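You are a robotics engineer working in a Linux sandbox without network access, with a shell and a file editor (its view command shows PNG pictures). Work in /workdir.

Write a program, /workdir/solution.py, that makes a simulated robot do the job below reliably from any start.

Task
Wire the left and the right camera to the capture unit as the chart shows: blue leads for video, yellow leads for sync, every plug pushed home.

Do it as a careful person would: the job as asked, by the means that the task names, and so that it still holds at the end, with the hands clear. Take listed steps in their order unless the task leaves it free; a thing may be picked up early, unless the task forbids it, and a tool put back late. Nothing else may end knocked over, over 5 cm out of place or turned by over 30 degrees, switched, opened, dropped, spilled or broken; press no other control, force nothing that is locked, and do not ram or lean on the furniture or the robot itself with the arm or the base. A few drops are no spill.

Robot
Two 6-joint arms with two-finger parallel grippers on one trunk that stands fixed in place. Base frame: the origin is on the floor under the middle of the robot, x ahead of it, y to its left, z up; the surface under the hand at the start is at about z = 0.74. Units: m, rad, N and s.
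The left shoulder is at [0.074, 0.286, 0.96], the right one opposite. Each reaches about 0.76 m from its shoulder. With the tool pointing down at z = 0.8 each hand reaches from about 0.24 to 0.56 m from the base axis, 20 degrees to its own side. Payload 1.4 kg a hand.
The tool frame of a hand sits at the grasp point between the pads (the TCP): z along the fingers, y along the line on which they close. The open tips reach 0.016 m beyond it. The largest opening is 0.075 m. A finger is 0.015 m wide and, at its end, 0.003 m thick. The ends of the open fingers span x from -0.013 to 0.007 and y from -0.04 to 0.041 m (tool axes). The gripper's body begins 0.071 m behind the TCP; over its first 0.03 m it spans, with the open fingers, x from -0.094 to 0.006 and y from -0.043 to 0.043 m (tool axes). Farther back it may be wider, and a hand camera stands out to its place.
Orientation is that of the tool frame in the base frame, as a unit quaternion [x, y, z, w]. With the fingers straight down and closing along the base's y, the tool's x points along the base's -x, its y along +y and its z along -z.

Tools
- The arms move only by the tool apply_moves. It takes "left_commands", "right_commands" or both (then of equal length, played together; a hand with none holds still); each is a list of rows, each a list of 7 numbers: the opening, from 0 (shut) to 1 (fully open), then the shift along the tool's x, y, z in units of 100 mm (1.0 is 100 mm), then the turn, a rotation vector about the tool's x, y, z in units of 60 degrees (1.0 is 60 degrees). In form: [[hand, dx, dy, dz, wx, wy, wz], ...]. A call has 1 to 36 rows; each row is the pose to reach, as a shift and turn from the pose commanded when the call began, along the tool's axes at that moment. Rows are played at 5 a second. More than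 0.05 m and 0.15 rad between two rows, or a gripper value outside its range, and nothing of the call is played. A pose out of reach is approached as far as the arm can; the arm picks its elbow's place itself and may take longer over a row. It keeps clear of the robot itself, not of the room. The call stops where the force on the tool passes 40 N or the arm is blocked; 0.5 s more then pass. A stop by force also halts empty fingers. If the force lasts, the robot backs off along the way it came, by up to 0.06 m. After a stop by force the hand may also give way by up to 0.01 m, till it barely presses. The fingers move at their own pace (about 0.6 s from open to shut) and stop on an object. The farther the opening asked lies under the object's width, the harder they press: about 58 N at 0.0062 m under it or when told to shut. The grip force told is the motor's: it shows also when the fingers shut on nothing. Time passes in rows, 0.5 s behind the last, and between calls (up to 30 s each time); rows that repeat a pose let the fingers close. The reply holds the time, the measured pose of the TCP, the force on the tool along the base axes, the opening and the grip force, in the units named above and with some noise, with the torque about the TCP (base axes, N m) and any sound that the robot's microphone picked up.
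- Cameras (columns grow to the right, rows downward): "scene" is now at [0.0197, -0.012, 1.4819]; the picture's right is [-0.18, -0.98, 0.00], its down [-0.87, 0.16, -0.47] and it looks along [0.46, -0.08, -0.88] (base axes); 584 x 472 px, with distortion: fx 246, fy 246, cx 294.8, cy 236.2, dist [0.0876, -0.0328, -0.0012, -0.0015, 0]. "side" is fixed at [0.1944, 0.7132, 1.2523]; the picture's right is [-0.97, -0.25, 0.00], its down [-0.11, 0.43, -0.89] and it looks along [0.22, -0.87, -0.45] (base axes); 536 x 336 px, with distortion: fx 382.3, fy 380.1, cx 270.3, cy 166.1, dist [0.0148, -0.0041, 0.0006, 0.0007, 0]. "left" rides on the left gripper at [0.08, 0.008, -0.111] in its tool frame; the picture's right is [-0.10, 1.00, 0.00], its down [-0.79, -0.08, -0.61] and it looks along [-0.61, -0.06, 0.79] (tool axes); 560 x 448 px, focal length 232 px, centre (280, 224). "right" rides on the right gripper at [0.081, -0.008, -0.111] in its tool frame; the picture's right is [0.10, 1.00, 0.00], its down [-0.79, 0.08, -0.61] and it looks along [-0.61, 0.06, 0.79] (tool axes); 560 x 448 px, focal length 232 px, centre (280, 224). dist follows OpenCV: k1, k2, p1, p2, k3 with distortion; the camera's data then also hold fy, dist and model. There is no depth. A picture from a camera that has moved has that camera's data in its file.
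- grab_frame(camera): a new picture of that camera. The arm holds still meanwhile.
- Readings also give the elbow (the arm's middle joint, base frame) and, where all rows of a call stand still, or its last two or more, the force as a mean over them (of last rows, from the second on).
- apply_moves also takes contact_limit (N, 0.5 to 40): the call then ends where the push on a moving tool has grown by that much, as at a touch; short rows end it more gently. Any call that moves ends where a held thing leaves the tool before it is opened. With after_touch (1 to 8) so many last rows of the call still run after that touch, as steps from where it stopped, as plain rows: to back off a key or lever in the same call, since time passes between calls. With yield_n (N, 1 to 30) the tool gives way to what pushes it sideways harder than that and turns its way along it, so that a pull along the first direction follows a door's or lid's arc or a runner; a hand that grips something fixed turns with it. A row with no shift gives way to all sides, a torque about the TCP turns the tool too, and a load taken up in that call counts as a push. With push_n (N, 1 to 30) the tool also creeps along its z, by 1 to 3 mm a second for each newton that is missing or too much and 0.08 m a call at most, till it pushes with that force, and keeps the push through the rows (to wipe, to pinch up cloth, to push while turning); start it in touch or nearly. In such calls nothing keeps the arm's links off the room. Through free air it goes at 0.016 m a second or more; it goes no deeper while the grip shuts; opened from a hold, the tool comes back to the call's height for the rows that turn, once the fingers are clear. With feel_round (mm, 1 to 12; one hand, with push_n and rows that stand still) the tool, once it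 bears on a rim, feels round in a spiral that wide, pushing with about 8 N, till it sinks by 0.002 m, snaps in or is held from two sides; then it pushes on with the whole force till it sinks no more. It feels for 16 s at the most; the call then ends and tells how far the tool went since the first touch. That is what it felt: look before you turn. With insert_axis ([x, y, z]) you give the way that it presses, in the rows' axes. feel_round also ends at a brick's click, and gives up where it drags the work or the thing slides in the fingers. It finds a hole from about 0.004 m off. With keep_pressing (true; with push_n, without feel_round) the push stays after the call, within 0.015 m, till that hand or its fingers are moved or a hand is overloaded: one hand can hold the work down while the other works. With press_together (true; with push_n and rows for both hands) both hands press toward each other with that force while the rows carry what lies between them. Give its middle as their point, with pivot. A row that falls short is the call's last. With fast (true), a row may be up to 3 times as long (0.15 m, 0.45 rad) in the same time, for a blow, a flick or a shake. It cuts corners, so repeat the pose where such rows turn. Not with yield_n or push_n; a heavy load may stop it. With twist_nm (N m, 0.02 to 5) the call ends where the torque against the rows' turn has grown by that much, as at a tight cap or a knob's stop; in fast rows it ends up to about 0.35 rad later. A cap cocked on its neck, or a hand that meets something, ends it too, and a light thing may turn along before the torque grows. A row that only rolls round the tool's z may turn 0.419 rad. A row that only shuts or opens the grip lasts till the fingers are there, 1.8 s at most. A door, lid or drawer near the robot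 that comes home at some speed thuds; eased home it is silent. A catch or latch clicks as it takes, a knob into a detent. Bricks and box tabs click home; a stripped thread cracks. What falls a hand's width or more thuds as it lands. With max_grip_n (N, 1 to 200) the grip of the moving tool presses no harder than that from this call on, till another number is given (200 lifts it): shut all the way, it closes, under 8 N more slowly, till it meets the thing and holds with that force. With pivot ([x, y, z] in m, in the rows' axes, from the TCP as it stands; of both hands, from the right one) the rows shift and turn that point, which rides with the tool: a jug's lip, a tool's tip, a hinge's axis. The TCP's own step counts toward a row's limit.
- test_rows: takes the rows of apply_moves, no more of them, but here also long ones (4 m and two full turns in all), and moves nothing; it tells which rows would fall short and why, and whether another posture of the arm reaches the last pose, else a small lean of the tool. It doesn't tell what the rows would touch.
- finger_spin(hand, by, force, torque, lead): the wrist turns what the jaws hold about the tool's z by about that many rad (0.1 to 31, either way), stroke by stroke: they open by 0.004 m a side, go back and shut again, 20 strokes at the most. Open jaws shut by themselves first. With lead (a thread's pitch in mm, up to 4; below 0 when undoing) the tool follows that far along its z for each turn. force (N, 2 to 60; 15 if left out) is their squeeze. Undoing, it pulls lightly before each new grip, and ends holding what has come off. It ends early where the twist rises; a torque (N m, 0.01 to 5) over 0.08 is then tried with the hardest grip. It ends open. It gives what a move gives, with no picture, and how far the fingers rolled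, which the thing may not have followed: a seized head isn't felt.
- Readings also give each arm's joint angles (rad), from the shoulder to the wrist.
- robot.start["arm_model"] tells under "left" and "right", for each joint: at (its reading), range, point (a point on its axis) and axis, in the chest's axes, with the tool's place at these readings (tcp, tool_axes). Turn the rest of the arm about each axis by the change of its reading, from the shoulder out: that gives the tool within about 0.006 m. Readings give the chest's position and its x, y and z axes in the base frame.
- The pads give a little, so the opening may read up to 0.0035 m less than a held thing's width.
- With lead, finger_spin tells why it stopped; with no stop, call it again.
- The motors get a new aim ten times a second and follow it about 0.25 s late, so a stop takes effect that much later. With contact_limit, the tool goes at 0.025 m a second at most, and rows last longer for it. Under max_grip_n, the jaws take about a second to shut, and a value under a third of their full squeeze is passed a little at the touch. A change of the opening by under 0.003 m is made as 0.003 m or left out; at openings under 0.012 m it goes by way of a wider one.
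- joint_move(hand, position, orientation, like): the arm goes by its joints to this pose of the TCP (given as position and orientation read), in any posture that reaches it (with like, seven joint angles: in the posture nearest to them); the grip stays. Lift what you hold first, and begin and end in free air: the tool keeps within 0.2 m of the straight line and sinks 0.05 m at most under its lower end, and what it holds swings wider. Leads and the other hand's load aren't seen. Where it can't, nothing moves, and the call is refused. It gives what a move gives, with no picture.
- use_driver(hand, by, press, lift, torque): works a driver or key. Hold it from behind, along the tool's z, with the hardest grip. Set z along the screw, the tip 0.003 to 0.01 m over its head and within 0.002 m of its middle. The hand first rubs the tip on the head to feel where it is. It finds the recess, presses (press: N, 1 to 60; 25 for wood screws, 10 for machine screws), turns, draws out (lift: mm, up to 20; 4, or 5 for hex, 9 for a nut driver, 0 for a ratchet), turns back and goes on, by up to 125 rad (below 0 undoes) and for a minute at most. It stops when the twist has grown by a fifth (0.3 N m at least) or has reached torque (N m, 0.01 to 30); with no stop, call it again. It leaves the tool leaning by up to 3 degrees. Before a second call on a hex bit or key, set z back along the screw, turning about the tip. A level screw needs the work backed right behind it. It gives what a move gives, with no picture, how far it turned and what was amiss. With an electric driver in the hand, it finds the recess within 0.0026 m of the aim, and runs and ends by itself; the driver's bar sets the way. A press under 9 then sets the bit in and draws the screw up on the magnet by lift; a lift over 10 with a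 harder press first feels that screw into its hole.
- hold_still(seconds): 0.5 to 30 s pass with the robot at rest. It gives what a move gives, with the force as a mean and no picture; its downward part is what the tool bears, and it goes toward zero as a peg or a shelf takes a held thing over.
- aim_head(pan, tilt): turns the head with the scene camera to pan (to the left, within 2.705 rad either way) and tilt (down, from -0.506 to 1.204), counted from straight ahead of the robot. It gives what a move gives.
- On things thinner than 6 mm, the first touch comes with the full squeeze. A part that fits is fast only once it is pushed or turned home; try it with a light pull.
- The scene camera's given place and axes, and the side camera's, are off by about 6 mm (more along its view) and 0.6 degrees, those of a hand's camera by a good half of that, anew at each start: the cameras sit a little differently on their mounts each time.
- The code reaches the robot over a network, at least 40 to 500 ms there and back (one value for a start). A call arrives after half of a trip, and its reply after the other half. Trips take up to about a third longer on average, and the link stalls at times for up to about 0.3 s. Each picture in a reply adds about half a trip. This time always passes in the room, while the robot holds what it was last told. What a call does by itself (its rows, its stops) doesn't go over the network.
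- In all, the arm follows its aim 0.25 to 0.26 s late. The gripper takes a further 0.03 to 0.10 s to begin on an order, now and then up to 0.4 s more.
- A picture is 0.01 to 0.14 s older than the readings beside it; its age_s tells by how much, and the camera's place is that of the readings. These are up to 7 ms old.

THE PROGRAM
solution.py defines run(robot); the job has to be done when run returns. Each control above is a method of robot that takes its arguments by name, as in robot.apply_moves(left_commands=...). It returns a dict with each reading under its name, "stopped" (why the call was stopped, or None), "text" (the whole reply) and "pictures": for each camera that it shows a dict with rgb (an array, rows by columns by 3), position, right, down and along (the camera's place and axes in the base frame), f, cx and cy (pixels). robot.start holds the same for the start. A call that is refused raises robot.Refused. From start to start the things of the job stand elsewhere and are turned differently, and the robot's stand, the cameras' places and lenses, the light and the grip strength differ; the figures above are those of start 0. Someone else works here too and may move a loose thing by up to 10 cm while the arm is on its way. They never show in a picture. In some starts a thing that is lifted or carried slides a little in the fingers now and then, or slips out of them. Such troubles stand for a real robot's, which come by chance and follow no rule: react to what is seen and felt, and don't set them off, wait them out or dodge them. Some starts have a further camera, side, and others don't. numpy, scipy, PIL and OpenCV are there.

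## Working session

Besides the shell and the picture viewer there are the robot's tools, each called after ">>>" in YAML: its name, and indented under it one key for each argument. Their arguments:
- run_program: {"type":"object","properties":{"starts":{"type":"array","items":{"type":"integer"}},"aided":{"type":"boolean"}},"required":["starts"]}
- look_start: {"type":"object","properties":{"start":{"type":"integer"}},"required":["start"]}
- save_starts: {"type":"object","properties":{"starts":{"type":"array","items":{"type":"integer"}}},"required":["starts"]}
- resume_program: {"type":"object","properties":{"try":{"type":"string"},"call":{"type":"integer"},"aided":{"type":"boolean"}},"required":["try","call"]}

Start 0 reads:
time: 0.0
left_position: [0.2734, 0.0429, 0.9944]
left_orientation: [0.009, 1.0, -0.002, 0.013]
left_contact_force: [0.0, 0.1, 0.2]
left_torque: [-0.01, 0.0, -0.02]
left_grip_width: 0.0749
left_grasp_force: 0.1
left_joint angles: [0.794, 0.34, 0.0, 1.363, 1.417, 1.588, 0.777]
left_elbow: [0.136, 0.223, 1.2091]
right_position: [0.3212, -0.2335, 0.9934]
right_orientation: [-0.003, 1.0, 0.004, 0.008]
right_contact_force: [-0.5, 0.5, -0.3]
right_torque: [0.02, 0.01, 0.01]
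right_grip_width: 0.0749
right_grasp_force: 0.1
right_joint angles: [0.213, 0.138, 0.0, 1.623, 1.363, 1.567, 0.208]
right_elbow: [0.115, -0.2879, 1.2208]
chest position: [-0.0, 0.0001, 0.96]
chest axes: [[1.0, -0.0004, 0.0], [0.0004, 1.0, 0.0], [0.0, 0.0, 1.0]]
head pan, tilt: [-0.18, 1.086]
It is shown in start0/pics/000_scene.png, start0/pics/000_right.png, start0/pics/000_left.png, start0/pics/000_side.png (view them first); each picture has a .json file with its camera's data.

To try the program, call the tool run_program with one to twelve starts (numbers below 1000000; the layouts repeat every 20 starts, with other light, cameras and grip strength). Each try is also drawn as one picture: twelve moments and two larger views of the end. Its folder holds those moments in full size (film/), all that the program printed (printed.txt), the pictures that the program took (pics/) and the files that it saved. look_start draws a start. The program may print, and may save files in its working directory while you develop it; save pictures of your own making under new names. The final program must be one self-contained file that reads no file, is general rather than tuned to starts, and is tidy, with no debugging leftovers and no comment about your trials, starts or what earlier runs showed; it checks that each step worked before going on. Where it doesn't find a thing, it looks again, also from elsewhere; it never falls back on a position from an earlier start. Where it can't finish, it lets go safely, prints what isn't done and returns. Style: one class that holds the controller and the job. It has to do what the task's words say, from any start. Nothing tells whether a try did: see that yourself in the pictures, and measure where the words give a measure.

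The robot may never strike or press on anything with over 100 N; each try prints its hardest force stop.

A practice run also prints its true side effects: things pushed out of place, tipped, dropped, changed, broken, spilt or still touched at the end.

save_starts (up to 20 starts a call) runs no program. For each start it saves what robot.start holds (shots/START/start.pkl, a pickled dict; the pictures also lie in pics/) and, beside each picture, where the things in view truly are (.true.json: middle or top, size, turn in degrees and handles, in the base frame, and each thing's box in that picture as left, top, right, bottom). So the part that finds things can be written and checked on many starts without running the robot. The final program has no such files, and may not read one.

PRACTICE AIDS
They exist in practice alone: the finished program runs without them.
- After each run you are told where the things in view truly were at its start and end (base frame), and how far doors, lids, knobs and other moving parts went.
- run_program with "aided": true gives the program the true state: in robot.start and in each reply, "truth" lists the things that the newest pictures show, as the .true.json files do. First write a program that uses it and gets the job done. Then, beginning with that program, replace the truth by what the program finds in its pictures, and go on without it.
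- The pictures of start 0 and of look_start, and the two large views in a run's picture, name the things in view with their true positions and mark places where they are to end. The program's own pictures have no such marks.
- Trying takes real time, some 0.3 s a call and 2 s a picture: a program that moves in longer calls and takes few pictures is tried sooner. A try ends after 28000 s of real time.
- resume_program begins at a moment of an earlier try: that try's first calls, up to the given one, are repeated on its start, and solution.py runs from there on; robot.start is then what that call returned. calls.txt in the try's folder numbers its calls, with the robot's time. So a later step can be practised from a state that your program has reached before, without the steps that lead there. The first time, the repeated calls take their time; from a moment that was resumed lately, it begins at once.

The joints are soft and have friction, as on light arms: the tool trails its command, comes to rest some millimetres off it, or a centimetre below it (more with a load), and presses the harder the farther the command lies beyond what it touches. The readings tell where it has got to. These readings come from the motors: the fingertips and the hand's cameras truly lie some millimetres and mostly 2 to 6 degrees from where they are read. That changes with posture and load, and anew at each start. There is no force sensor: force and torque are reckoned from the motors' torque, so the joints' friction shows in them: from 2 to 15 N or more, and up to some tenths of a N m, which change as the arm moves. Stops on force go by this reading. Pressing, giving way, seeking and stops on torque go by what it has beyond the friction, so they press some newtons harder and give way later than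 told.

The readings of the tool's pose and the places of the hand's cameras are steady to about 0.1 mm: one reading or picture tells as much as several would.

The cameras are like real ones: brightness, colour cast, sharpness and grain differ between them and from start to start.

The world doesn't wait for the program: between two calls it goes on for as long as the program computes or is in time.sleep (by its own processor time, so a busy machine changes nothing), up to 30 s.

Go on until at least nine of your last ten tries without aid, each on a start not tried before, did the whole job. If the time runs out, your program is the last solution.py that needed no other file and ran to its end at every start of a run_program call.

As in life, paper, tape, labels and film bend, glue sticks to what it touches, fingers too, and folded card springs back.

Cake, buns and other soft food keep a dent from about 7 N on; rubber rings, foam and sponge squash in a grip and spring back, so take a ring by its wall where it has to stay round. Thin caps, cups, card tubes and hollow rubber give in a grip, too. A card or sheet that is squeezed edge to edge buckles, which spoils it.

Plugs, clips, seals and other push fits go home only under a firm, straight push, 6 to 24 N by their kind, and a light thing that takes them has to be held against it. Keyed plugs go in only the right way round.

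```bash
cd /workdir; ls -laR . | head -50; for f in start0/pics/*.json; do echo $f; cat $f; echo; done; nproc; free -g; python3 -c "import sys,numpy,scipy,cv2;print(sys.version,numpy.__version__,scipy.__version__,cv2.__version__)"; pip list 2>/dev/null
```

```text
.:
total 16
drwxr-xr-x  4 agent agent 4096 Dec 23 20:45 .
drwxr-xr-x 22 root  root  4096 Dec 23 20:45 ..
drwxr-xr-x  2 agent agent 4096 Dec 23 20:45 pics
drwxr-xr-x  3 agent agent 4096 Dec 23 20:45 start0

./pics:
total 8
drwxr-xr-x 2 agent agent 4096 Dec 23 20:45 .
drwxr-xr-x 4 agent agent 4096 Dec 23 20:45 ..

./start0:
total 12
drwxr-xr-x 3 agent agent 4096 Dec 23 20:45 .
drwxr-xr-x 4 agent agent 4096 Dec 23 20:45 ..
drwxr-xr-x 2 agent agent 4096 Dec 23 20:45 pics

./start0/pics:
total 1348
drwxr-xr-x 2 agent agent   4096 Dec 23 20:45 .
drwxr-xr-x 3 agent agent   4096 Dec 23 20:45 ..
-rw-r--r-- 1 agent agent    199 Jan  1  1970 000_left.json
-rw-r--r-- 1 agent agent 385665 Jan  1  1970 000_left.png
-rw-r--r-- 1 agent agent    198 Jan  1  1970 000_right.json
-rw-r--r-- 1 agent agent 371407 Jan  1  1970 000_right.png
-rw-r--r-- 1 agent agent    279 Jan  1  1970 000_scene.json
-rw-r--r-- 1 agent agent 310059 Jan  1  1970 000_scene.png
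-rw-r--r-- 1 agent agent    277 Jan  1  1970 000_side.json
-rw-r--r-- 1 agent agent 280129 Jan  1  1970 000_side.png
start0/pics/000_left.json
{"position": [0.1906, 0.0523, 1.1033], "right": [0.1136, 0.9935, 0.0014], "down": [0.7696, -0.0889, 0.6324], "along": [0.6284, -0.0707, -0.7747], "f": 231.8, "cx": 280.0, "cy": 224.0, "age_s": 0.047}
start0/pics/000_right.json
{"position": [0.2382, -0.2429, 1.1029], "right": [-0.1046, 0.9945, 0.0077], "down": [0.777, 0.0768, 0.6248], "along": [0.6209, 0.0713, -0.7807], "f": 231.8, "cx": 280.0, "cy": 224.0, "age_s": 0.032}
start0/pics/000_scene.json
{"position": [0.0197, -0.012, 1.4819], "right": [-0.1795, -0.9838, 0.0], "down": [-0.8703, 0.1588, -0.4662], "along": [0.4586, -0.0837, -0.8847], "f": 246.0, "cx": 294.8, "cy": 236.2, "fy": 246.0, "dist": [0.0876, -0.0328, -0.0012, -0.0015, 0], "model": "radial", "age_s": 0.041}
start0/pics/000_side.json
{"position": [0.1944, 0.7132, 1.2523], "right": [-0.9685, -0.2489, 0.0], "down": [-0.1117, 0.4347, -0.8936], "along": [0.2224, -0.8655, -0.4488], "f": 382.3, "cx": 270.3, "cy": 166.1, "fy": 380.1, "dist": [0.0148, -0.0041, 0.0006, 0.0007, 0], "model": "radial", "age_s": 0.026}
2
               total        used        free      shared  buff/cache   available
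Mem:               3           0           3           0           0           3
Swap:              0           0           0
3.13.15 (main, Aug  5 2026, 12:25:43) [GCC 15.3.0] 2.3.5 1.16.1 4.12.0
```

View /workdir/start0/pics/000_scene.png

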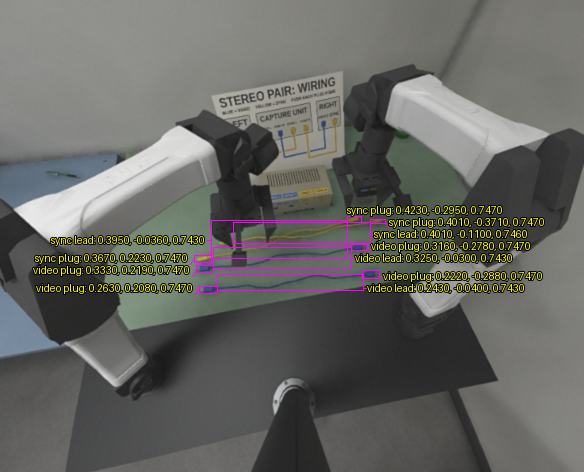

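View /workdir/start0/pics/000_right.png

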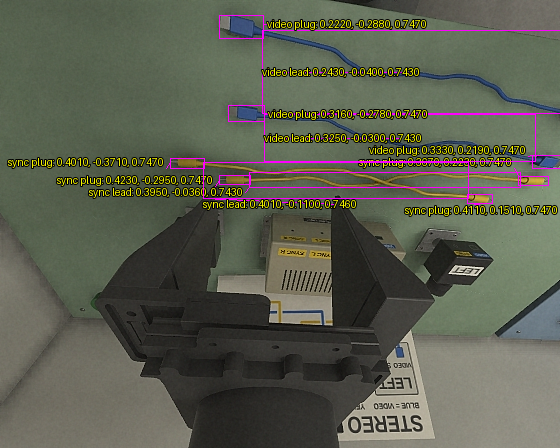

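View /workdir/start0/pics/000_left.png

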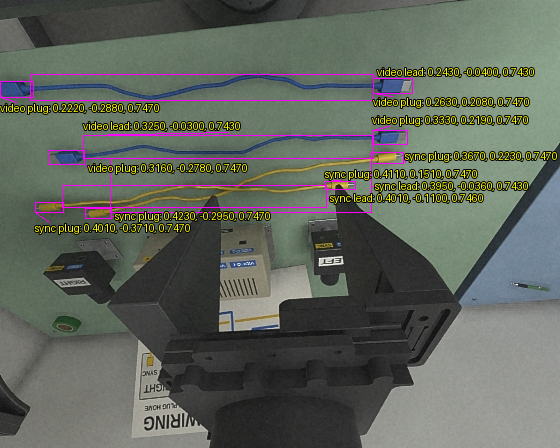

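View /workdir/start0/pics/000_side.png

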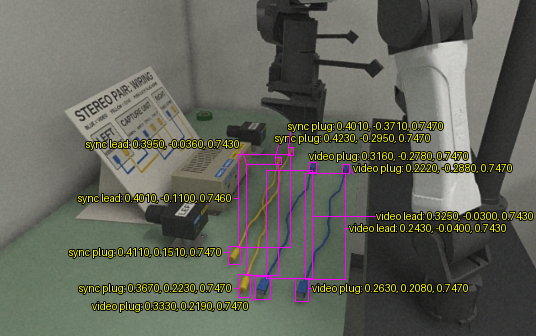

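>>> save_starts:
  starts: [0,1,2,3,4,5,6,7,8,9,10,11,12,13,14,15,16,17,18,19]

```text
shots/0: start.pkl, pics/000_scene.true.json, pics/000_right.true.json, pics/000_left.true.json, pics/000_side.true.json
shots/1: start.pkl, pics/000_scene.true.json, pics/000_right.true.json, pics/000_left.true.json, pics/000_side.true.json
shots/2: start.pkl, pics/000_scene.true.json, pics/000_right.true.json, pics/000_left.true.json, pics/000_side.true.json
shots/3: start.pkl, pics/000_scene.true.json, pics/000_right.true.json, pics/000_left.true.json, pics/000_side.true.json
shots/4: start.pkl, pics/000_scene.true.json, pics/000_right.true.json, pics/000_left.true.json, pics/000_side.true.json
shots/5: start.pkl, pics/000_scene.true.json, pics/000_right.true.json, pics/000_left.true.json, pics/000_side.true.json
shots/6: start.pkl, pics/000_scene.true.json, pics/000_right.true.json, pics/000_left.true.json, pics/000_side.true.json
shots/7: start.pkl, pics/000_scene.true.json, pics/000_right.true.json, pics/000_left.true.json, pics/000_side.true.json
shots/8: start.pkl, pics/000_scene.true.json, pics/000_right.true.json, pics/000_left.true.json, pics/000_side.true.json
shots/9: start.pkl, pics/000_scene.true.json, pics/000_right.true.json, pics/000_left.true.json, pics/000_side.true.json
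shots/10: start.pkl, pics/000_scene.true.json, pics/000_right.true.json, pics/000_left.true.json, pics/000_side.true.json
shots/11: start.pkl, pics/000_scene.true.json, pics/000_right.true.json, pics/000_left.true.json, pics/000_side.true.json
shots/12: start.pkl, pics/000_scene.true.json, pics/000_right.true.json, pics/000_left.true.json, pics/000_side.true.json
shots/13: start.pkl, pics/000_scene.true.json, pics/000_right.true.json, pics/000_left.true.json, pics/000_side.true.json
shots/14: start.pkl, pics/000_scene.true.json, pics/000_right.true.json, pics/000_left.true.json, pics/000_side.true.json
shots/15: start.pkl, pics/000_scene.true.json, pics/000_right.true.json, pics/000_left.true.json, pics/000_side.true.json
shots/16: start.pkl, pics/000_scene.true.json, pics/000_right.true.json, pics/000_left.true.json, pics/000_side.true.json
shots/17: start.pkl, pics/000_scene.true.json, pics/000_right.true.json, pics/000_left.true.json, pics/000_side.true.json
shots/18: start.pkl, pics/000_scene.true.json, pics/000_right.true.json, pics/000_left.true.json, pics/000_side.true.json
shots/19: start.pkl, pics/000_scene.true.json, pics/000_right.true.json, pics/000_left.true.json, pics/000_side.true.json
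```

```bash
cd /workdir; ls -R shots/0; cat shots/0/pics/000_scene.true.json; echo; cat shots/0/pics/000_left.true.json; python3 -c "
import pickle
d=pickle.load(open('shots/0/start.pkl','rb'))
for k,v in d.items():
    if k=='pictures':
        for c,p in v.items():
            print(c,{a:(b if a!='rgb' else b.shape) for a,b in p.items()})
    else: print(k,repr(v))
"
```

```text
shots/0:
pics
start.pkl

shots/0/pics:
000_left.json
000_left.png
000_left.true.json
000_right.json
000_right.png
000_right.true.json
000_scene.json
000_scene.png
000_scene.true.json
000_side.json
000_side.png
000_side.true.json
{"time_s": 0.0, "things": [{"name": "video lead", "centre": [0.243, -0.04, 0.743], "corners": [[0.224, -0.264, 0.747], [0.261, 0.184, 0.747], [0.261, 0.184, 0.747], [0.224, -0.264, 0.747]], "top_z": 0.747, "box": [217, 274, 363, 290]}, {"name": "video plug", "centre": [0.263, 0.208, 0.747], "size": [0.016, 0.014, 0.051], "yaw": -5.0, "tilt": 90, "foot_top_z": [0.74, 0.754], "box": [199, 286, 217, 293]}, {"name": "video plug", "centre": [0.222, -0.288, 0.747], "size": [0.016, 0.014, 0.051], "yaw": 175.0, "tilt": 90, "foot_top_z": [0.74, 0.754], "box": [362, 270, 379, 278]}, {"name": "sync lead", "centre": [0.395, -0.036, 0.743], "corners": [[0.421, -0.271, 0.747], [0.421, -0.271, 0.747], [0.369, 0.199, 0.747], [0.369, 0.199, 0.747]], "top_z": 0.747, "box": [211, 220, 347, 258]}, {"name": "sync plug", "centre": [0.367, 0.223, 0.747], "size": [0.014, 0.014, 0.052], "yaw": 4.0, "tilt": 90, "foot_top_z": [0.74, 0.754], "box": [194, 255, 211, 262]}, {"name": "sync plug", "centre": [0.423, -0.295, 0.747], "size": [0.014, 0.014, 0.052], "yaw": -175.0, "tilt": 90, "foot_top_z": [0.74, 0.754], "box": [347, 216, 361, 222]}, {"name": "video lead", "centre": [0.325, -0.03, 0.743],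 "corners": [[0.317, -0.255, 0.747], [0.332, 0.195, 0.747], [0.332, 0.195, 0.747], [0.317, -0.255, 0.747]], "top_z": 0.747, "box": [213, 247, 351, 268]}, {"name": "video plug", "centre": [0.333, 0.219, 0.747], "size": [0.016, 0.014, 0.051], "yaw": -2.0, "tilt": 90, "foot_top_z": [0.74, 0.754], "box": [196, 265, 213, 272]}, {"name": "video plug", "centre": [0.316, -0.278, 0.747], "size": [0.016, 0.014, 0.051], "yaw": 178.0, "tilt": 90, "foot_top_z": [0.74, 0.754], "box": [351, 244, 367, 250]}, {"name": "sync lead", "centre": [0.401, -0.11, 0.746], "corners": [[0.401, -0.347, 0.747], [0.401, -0.347, 0.747], [0.41, 0.127, 0.747], [0.41, 0.127, 0.747]], "top_z": 0.749, "box": [233, 222, 370, 243]}, {"name": "sync plug", "centre": [0.411, 0.151, 0.747], "size": [0.014, 0.014, 0.052], "yaw": 177.0, "tilt": 90, "foot_top_z": [0.739, 0.755]}, {"name": "sync plug", "centre": [0.401, -0.371, 0.747], "size": [0.014, 0.014, 0.052], "yaw": 1.0, "tilt": 91, "foot_top_z": [0.739, 0.756], "box": [370, 219, 385, 223]}]}
{"time_s": 0.0, "things": [{"name": "video lead", "centre": [0.243, -0.04, 0.743], "corners": [[0.224, -0.264, 0.747], [0.261, 0.184, 0.747], [0.261, 0.184, 0.747], [0.224, -0.264, 0.747]], "top_z": 0.747, "box": [30, 74, 373, 100]}, {"name": "video plug", "centre": [0.263, 0.208, 0.747], "size": [0.016, 0.014, 0.051], "yaw": -5.0, "tilt": 90, "foot_top_z": [0.74, 0.754], "box": [373, 78, 412, 93]}, {"name": "video plug", "centre": [0.222, -0.288, 0.747], "size": [0.016, 0.014, 0.051], "yaw": 175.0, "tilt": 90, "foot_top_z": [0.74, 0.754], "box": [0, 81, 33, 97]}, {"name": "sync lead", "centre": [0.395, -0.036, 0.743], "corners": [[0.421, -0.271, 0.747], [0.421, -0.271, 0.747], [0.369, 0.199, 0.747], [0.369, 0.199, 0.747]], "top_z": 0.747, "box": [110, 158, 371, 212]}, {"name":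 "sync plug", "centre": [0.367, 0.223, 0.747], "size": [0.014, 0.014, 0.052], "yaw": 4.0, "tilt": 90, "foot_top_z": [0.74, 0.754], "box": [371, 152, 403, 163]}, {"name": "sync plug", "centre": [0.423, -0.295, 0.747], "size": [0.014, 0.014, 0.052], "yaw": -175.0, "tilt": 90, "foot_top_z": [0.74, 0.754], "box": [85, 208, 111, 218]}, {"name": "video lead", "centre": [0.325, -0.03, 0.743], "corners": [[0.317, -0.255, 0.747], [0.332, 0.195, 0.747], [0.332, 0.195, 0.747], [0.317, -0.255, 0.747]], "top_z": 0.747, "box": [83, 135, 373, 158]}, {"name": "video plug", "centre": [0.333, 0.219, 0.747], "size": [0.016, 0.014, 0.051], "yaw": -2.0, "tilt": 90, "foot_top_z": [0.74, 0.754], "box": [372, 130, 407, 144]}, {"name": "video plug", "centre": [0.316, -0.278, 0.747], "size": [0.016, 0.014, 0.051], "yaw": 178.0, "tilt": 90, "foot_top_z": [0.74, 0.754], "box": [48, 150, 84, 164]}, {"name": "sync lead", "centre": [0.401, -0.11, 0.746], "corners": [[0.401, -0.347, 0.747], [0.401, -0.347, 0.747], [0.41, 0.127, 0.747], [0.41, 0.127, 0.747]], "top_z": 0.749, "box": [62, 185, 326, 207]}, {"name": "sync plug", "centre": [0.411, 0.151, 0.747], "size": [0.014, 0.014, 0.052], "yaw": 177.0, "tilt": 90, "foot_top_z": [0.739, 0.755], "box": [325, 181, 355, 189]}, {"name": "sync plug", "centre": [0.401, -0.371, 0.747], "size": [0.014, 0.014, 0.052], "yaw": 1.0, "tilt": 91, "foot_top_z": [0.739, 0.756], "box": [35, 202, 63, 212]}]}stopped None
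text 'time: 0.0\nleft_position: [0.2734, 0.0429, 0.9944]\nleft_orientation: [0.009, 1.0, -0.002, 0.013]\nleft_contact_force: [0.0, 0.1, 0.2]\nleft_torque: [-0.01, 0.0, -0.02]\nleft_grip_width: 0.0749\nleft_grasp_force: 0.1\nleft_joint angles: [0.794, 0.34, 0.0, 1.363, 1.417, 1.588, 0.777]\nleft_elbow: [0.136, 0.223, 1.2091]\nright_position: [0.3212, -0.2335, 0.9934]\nright_orientation: [-0.003, 1.0, 0.004, 0.008]\nright_contact_force: [-0.5, 0.5, -0.3]\nright_torque: [0.02, 0.01, 0.01]\nright_grip_width: 0.0749\nright_grasp_force: 0.1\nright_joint angles: [0.213, 0.138, 0.0, 1.623, 1.363, 1.567, 0.208]\nright_elbow: [0.115, -0.2879, 1.2208]\nchest position: [-0.0, 0.0001, 0.96]\nchest axes: [[1.0, -0.0004, 0.0], [0.0004, 1.0, 0.0], [0.0, 0.0, 1.0]]\nhead pan, tilt: [-0.18, 1.086]'
time 0.0
left_position [0.2734, 0.0429, 0.9944]
left_orientation [0.009, 1.0, -0.002, 0.013]
left_contact_force [0.0, 0.1, 0.2]
left_torque [-0.01, 0.0, -0.02]
left_grip_width 0.0749
left_grasp_force 0.1
left_joint angles [0.794, 0.34, 0.0, 1.363, 1.417, 1.588, 0.777]
left_elbow [0.136, 0.223, 1.2091]
right_position [0.3212, -0.2335, 0.9934]
right_orientation [-0.003, 1.0, 0.004, 0.008]
right_contact_force [-0.5, 0.5, -0.3]
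right_torque [0.02, 0.01, 0.01]
right_grip_width 0.0749
right_grasp_force 0.1
right_joint angles [0.213, 0.138, 0.0, 1.623, 1.363, 1.567, 0.208]
right_elbow [0.115, -0.2879, 1.2208]
chest position [-0.0, 0.0001, 0.96]
chest axes [[1.0, -0.0004, 0.0], [0.0004, 1.0, 0.0], [0.0, 0.0, 1.0]]
head pan, tilt [-0.18, 1.086]
scene {'position': array([ 0.0197, -0.012 ,  1.4819]), 'right': array([-0.1795, -0.9838,  0.    ]), 'down': array([-0.8703,  0.1588, -0.4662]), 'along': array([ 0.4586, -0.0837, -0.8847]), 'f': 246.0, 'cx': 294.8, 'cy': 236.2, 'fy': 246.0, 'dist': array([ 0.0876, -0.0328, -0.0012, -0.0015,  0.    ]), 'model': 'radial', 'age_s': 0.041, 'rgb': (472, 584, 3)}
right {'position': array([ 0.2382, -0.2429,  1.1029]), 'right': array([-0.1046,  0.9945,  0.0077]), 'down': array([0.777 , 0.0768, 0.6248]), 'along': array([ 0.6209,  0.0713, -0.7807]), 'f': 231.8, 'cx': 280.0, 'cy': 224.0, 'age_s': 0.032, 'rgb': (448, 560, 3)}
left {'position': array([0.1906, 0.0523, 1.1033]), 'right': array([0.1136, 0.9935, 0.0014]), 'down': array([ 0.7696, -0.0889,  0.6324]), 'along': array([ 0.6284, -0.0707, -0.7747]), 'f': 231.8, 'cx': 280.0, 'cy': 224.0, 'age_s': 0.047, 'rgb': (448, 560, 3)}
side {'position': array([0.1944, 0.7132, 1.2523]), 'right': array([-0.9685, -0.2489,  0.    ]), 'down': array([-0.1117,  0.4347, -0.8936]), 'along': array([ 0.2224, -0.8655, -0.4488]), 'f': 382.3, 'cx': 270.3, 'cy': 166.1, 'fy': 380.1, 'dist': array([ 0.0148, -0.0041,  0.0006,  0.0007,  0.    ]), 'model': 'radial', 'age_s': 0.026, 'rgb': (336, 536, 3)}
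arm_model {'left': {'at': [0.7943, 0.34051, 0.0, 1.3631, 1.41721, 1.58755, 0.7772], 'range': [[-2.58309, 3.01942], [-1.53589, 2.05949], [0.0, 0.0], [0.03491, 3.05433], [-1.53589, 1.53589], [0.03491, 3.10669], [-2.05949, 2.05949]], 'point': [[0.06, 0.3, -0.0409], [0.074, 0.2857, 0.0], [0.074, 0.2857, 0.0], [0.1358, 0.2228, 0.2488], [0.3115, 0.0439, 0.2759], [0.3403, 0.0147, 0.2027], [0.3136, 0.0427, 0.1666]], 'axis': [[0.0, 0.0, -1.0], [0.7134, 0.7008, 0.0], [0.0, 0.0, 0.0], [0.7134, 0.7008, 0.0], [0.7134, 0.7008, 0.0], [0.7006, -0.7132, 0.0209], [-0.0266, 0.0032, 0.9996]], 'slides': [False, False, False, False, False, False, False], 'tcp': [0.2731, 0.043, 0.0345], 'tool_axes': [[-0.9995, 0.0168, -0.0266], [0.0169, 0.9999, -0.0028], [0.0266, -0.0032, -0.9996]]}, 'right': {'at': [0.2138, 0.13788, 0.0, 1.62298, 1.36328, 1.56661, 0.20717], 'range': [[-2.58309, 3.01942], [-1.53589, 2.05949], [0.0, 0.0], [0.03491, 3.05433], [-1.53589, 1.53589], [0.03491, 3.10669], [-2.05949, 2.05949]], 'point': [[0.06, -0.3, -0.0409], [0.0795, -0.2957, 0.0], [0.0795, -0.2957, 0.0], [0.115, -0.288, 0.2615], [0.3612, -0.2346, 0.2741], [0.4011, -0.226, 0.2008], [0.363, -0.2341, 0.1648]], 'axis': [[0.0, 0.0, 1.0], [-0.2121, 0.9773, 0.0], [0.0, 0.0, 0.0], [-0.2121, 0.9773, 0.0], [-0.2121, 0.9773, 0.0], [-0.9771, -0.2121, -0.0175], [0.0162, 0.0078, -0.9998]], 'slides': [False, False, False, False, False, False, False], 'tcp': [0.3212, -0.2333, 0.0332], 'tool_axes': [[-0.9998, -0.0064, -0.0163], [-0.0066, 0.9999, 0.0077], [0.0162, 0.0078, -0.9998]]}}
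```

```bash
cd /workdir; mkdir -p dev view; cat > dev/mont.py <<'E'
import sys,cv2,numpy as np
def mont(files,out,cols=2,scale=1.0,crop=None,labels=None):
    ims=[]
    for i,f in enumerate(files):
        im=cv2.imread(f) if isinstance(f,str) else f
        if im is None: im=np.zeros((100,100,3),np.uint8)
        if crop: im=im[crop[1]:crop[3],crop[0]:crop[2]]
        if scale!=1: im=cv2.resize(im,None,fx=scale,fy=scale,interpolation=cv2.INTER_CUBIC)
        im=im.copy()
        lab=labels[i] if labels else (f[-30:] if isinstance(f,str) else str(i))
        cv2.putText(im,lab,(3,12),0,0.4,(0,0,255),1)
        ims.append(im)
    H=max(i.shape[0] for i in ims);W=max(i.shape[1] for i in ims)
    rows=(len(ims)+cols-1)//cols
    M=np.zeros((rows*H,cols*W,3),np.uint8)
    for k,im in enumerate(ims):
        r,c=divmod(k,cols);M[r*H:r*H+im.shape[0],c*W:c*W+im.shape[1]]=im
    cv2.imwrite(out,M)
E
cd dev; python3 -c "
from mont import *
mont([f'../shots/{i}/pics/000_scene.png' for i in range(0,10)],'../view/a.png',cols=3,scale=2,crop=(140,50,450,310))
mont([f'../shots/{i}/pics/000_scene.png' for i in range(10,20)],'../view/b.png',cols=3,scale=2,crop=(140,50,450,310))
"
```

```text
(no output)
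```

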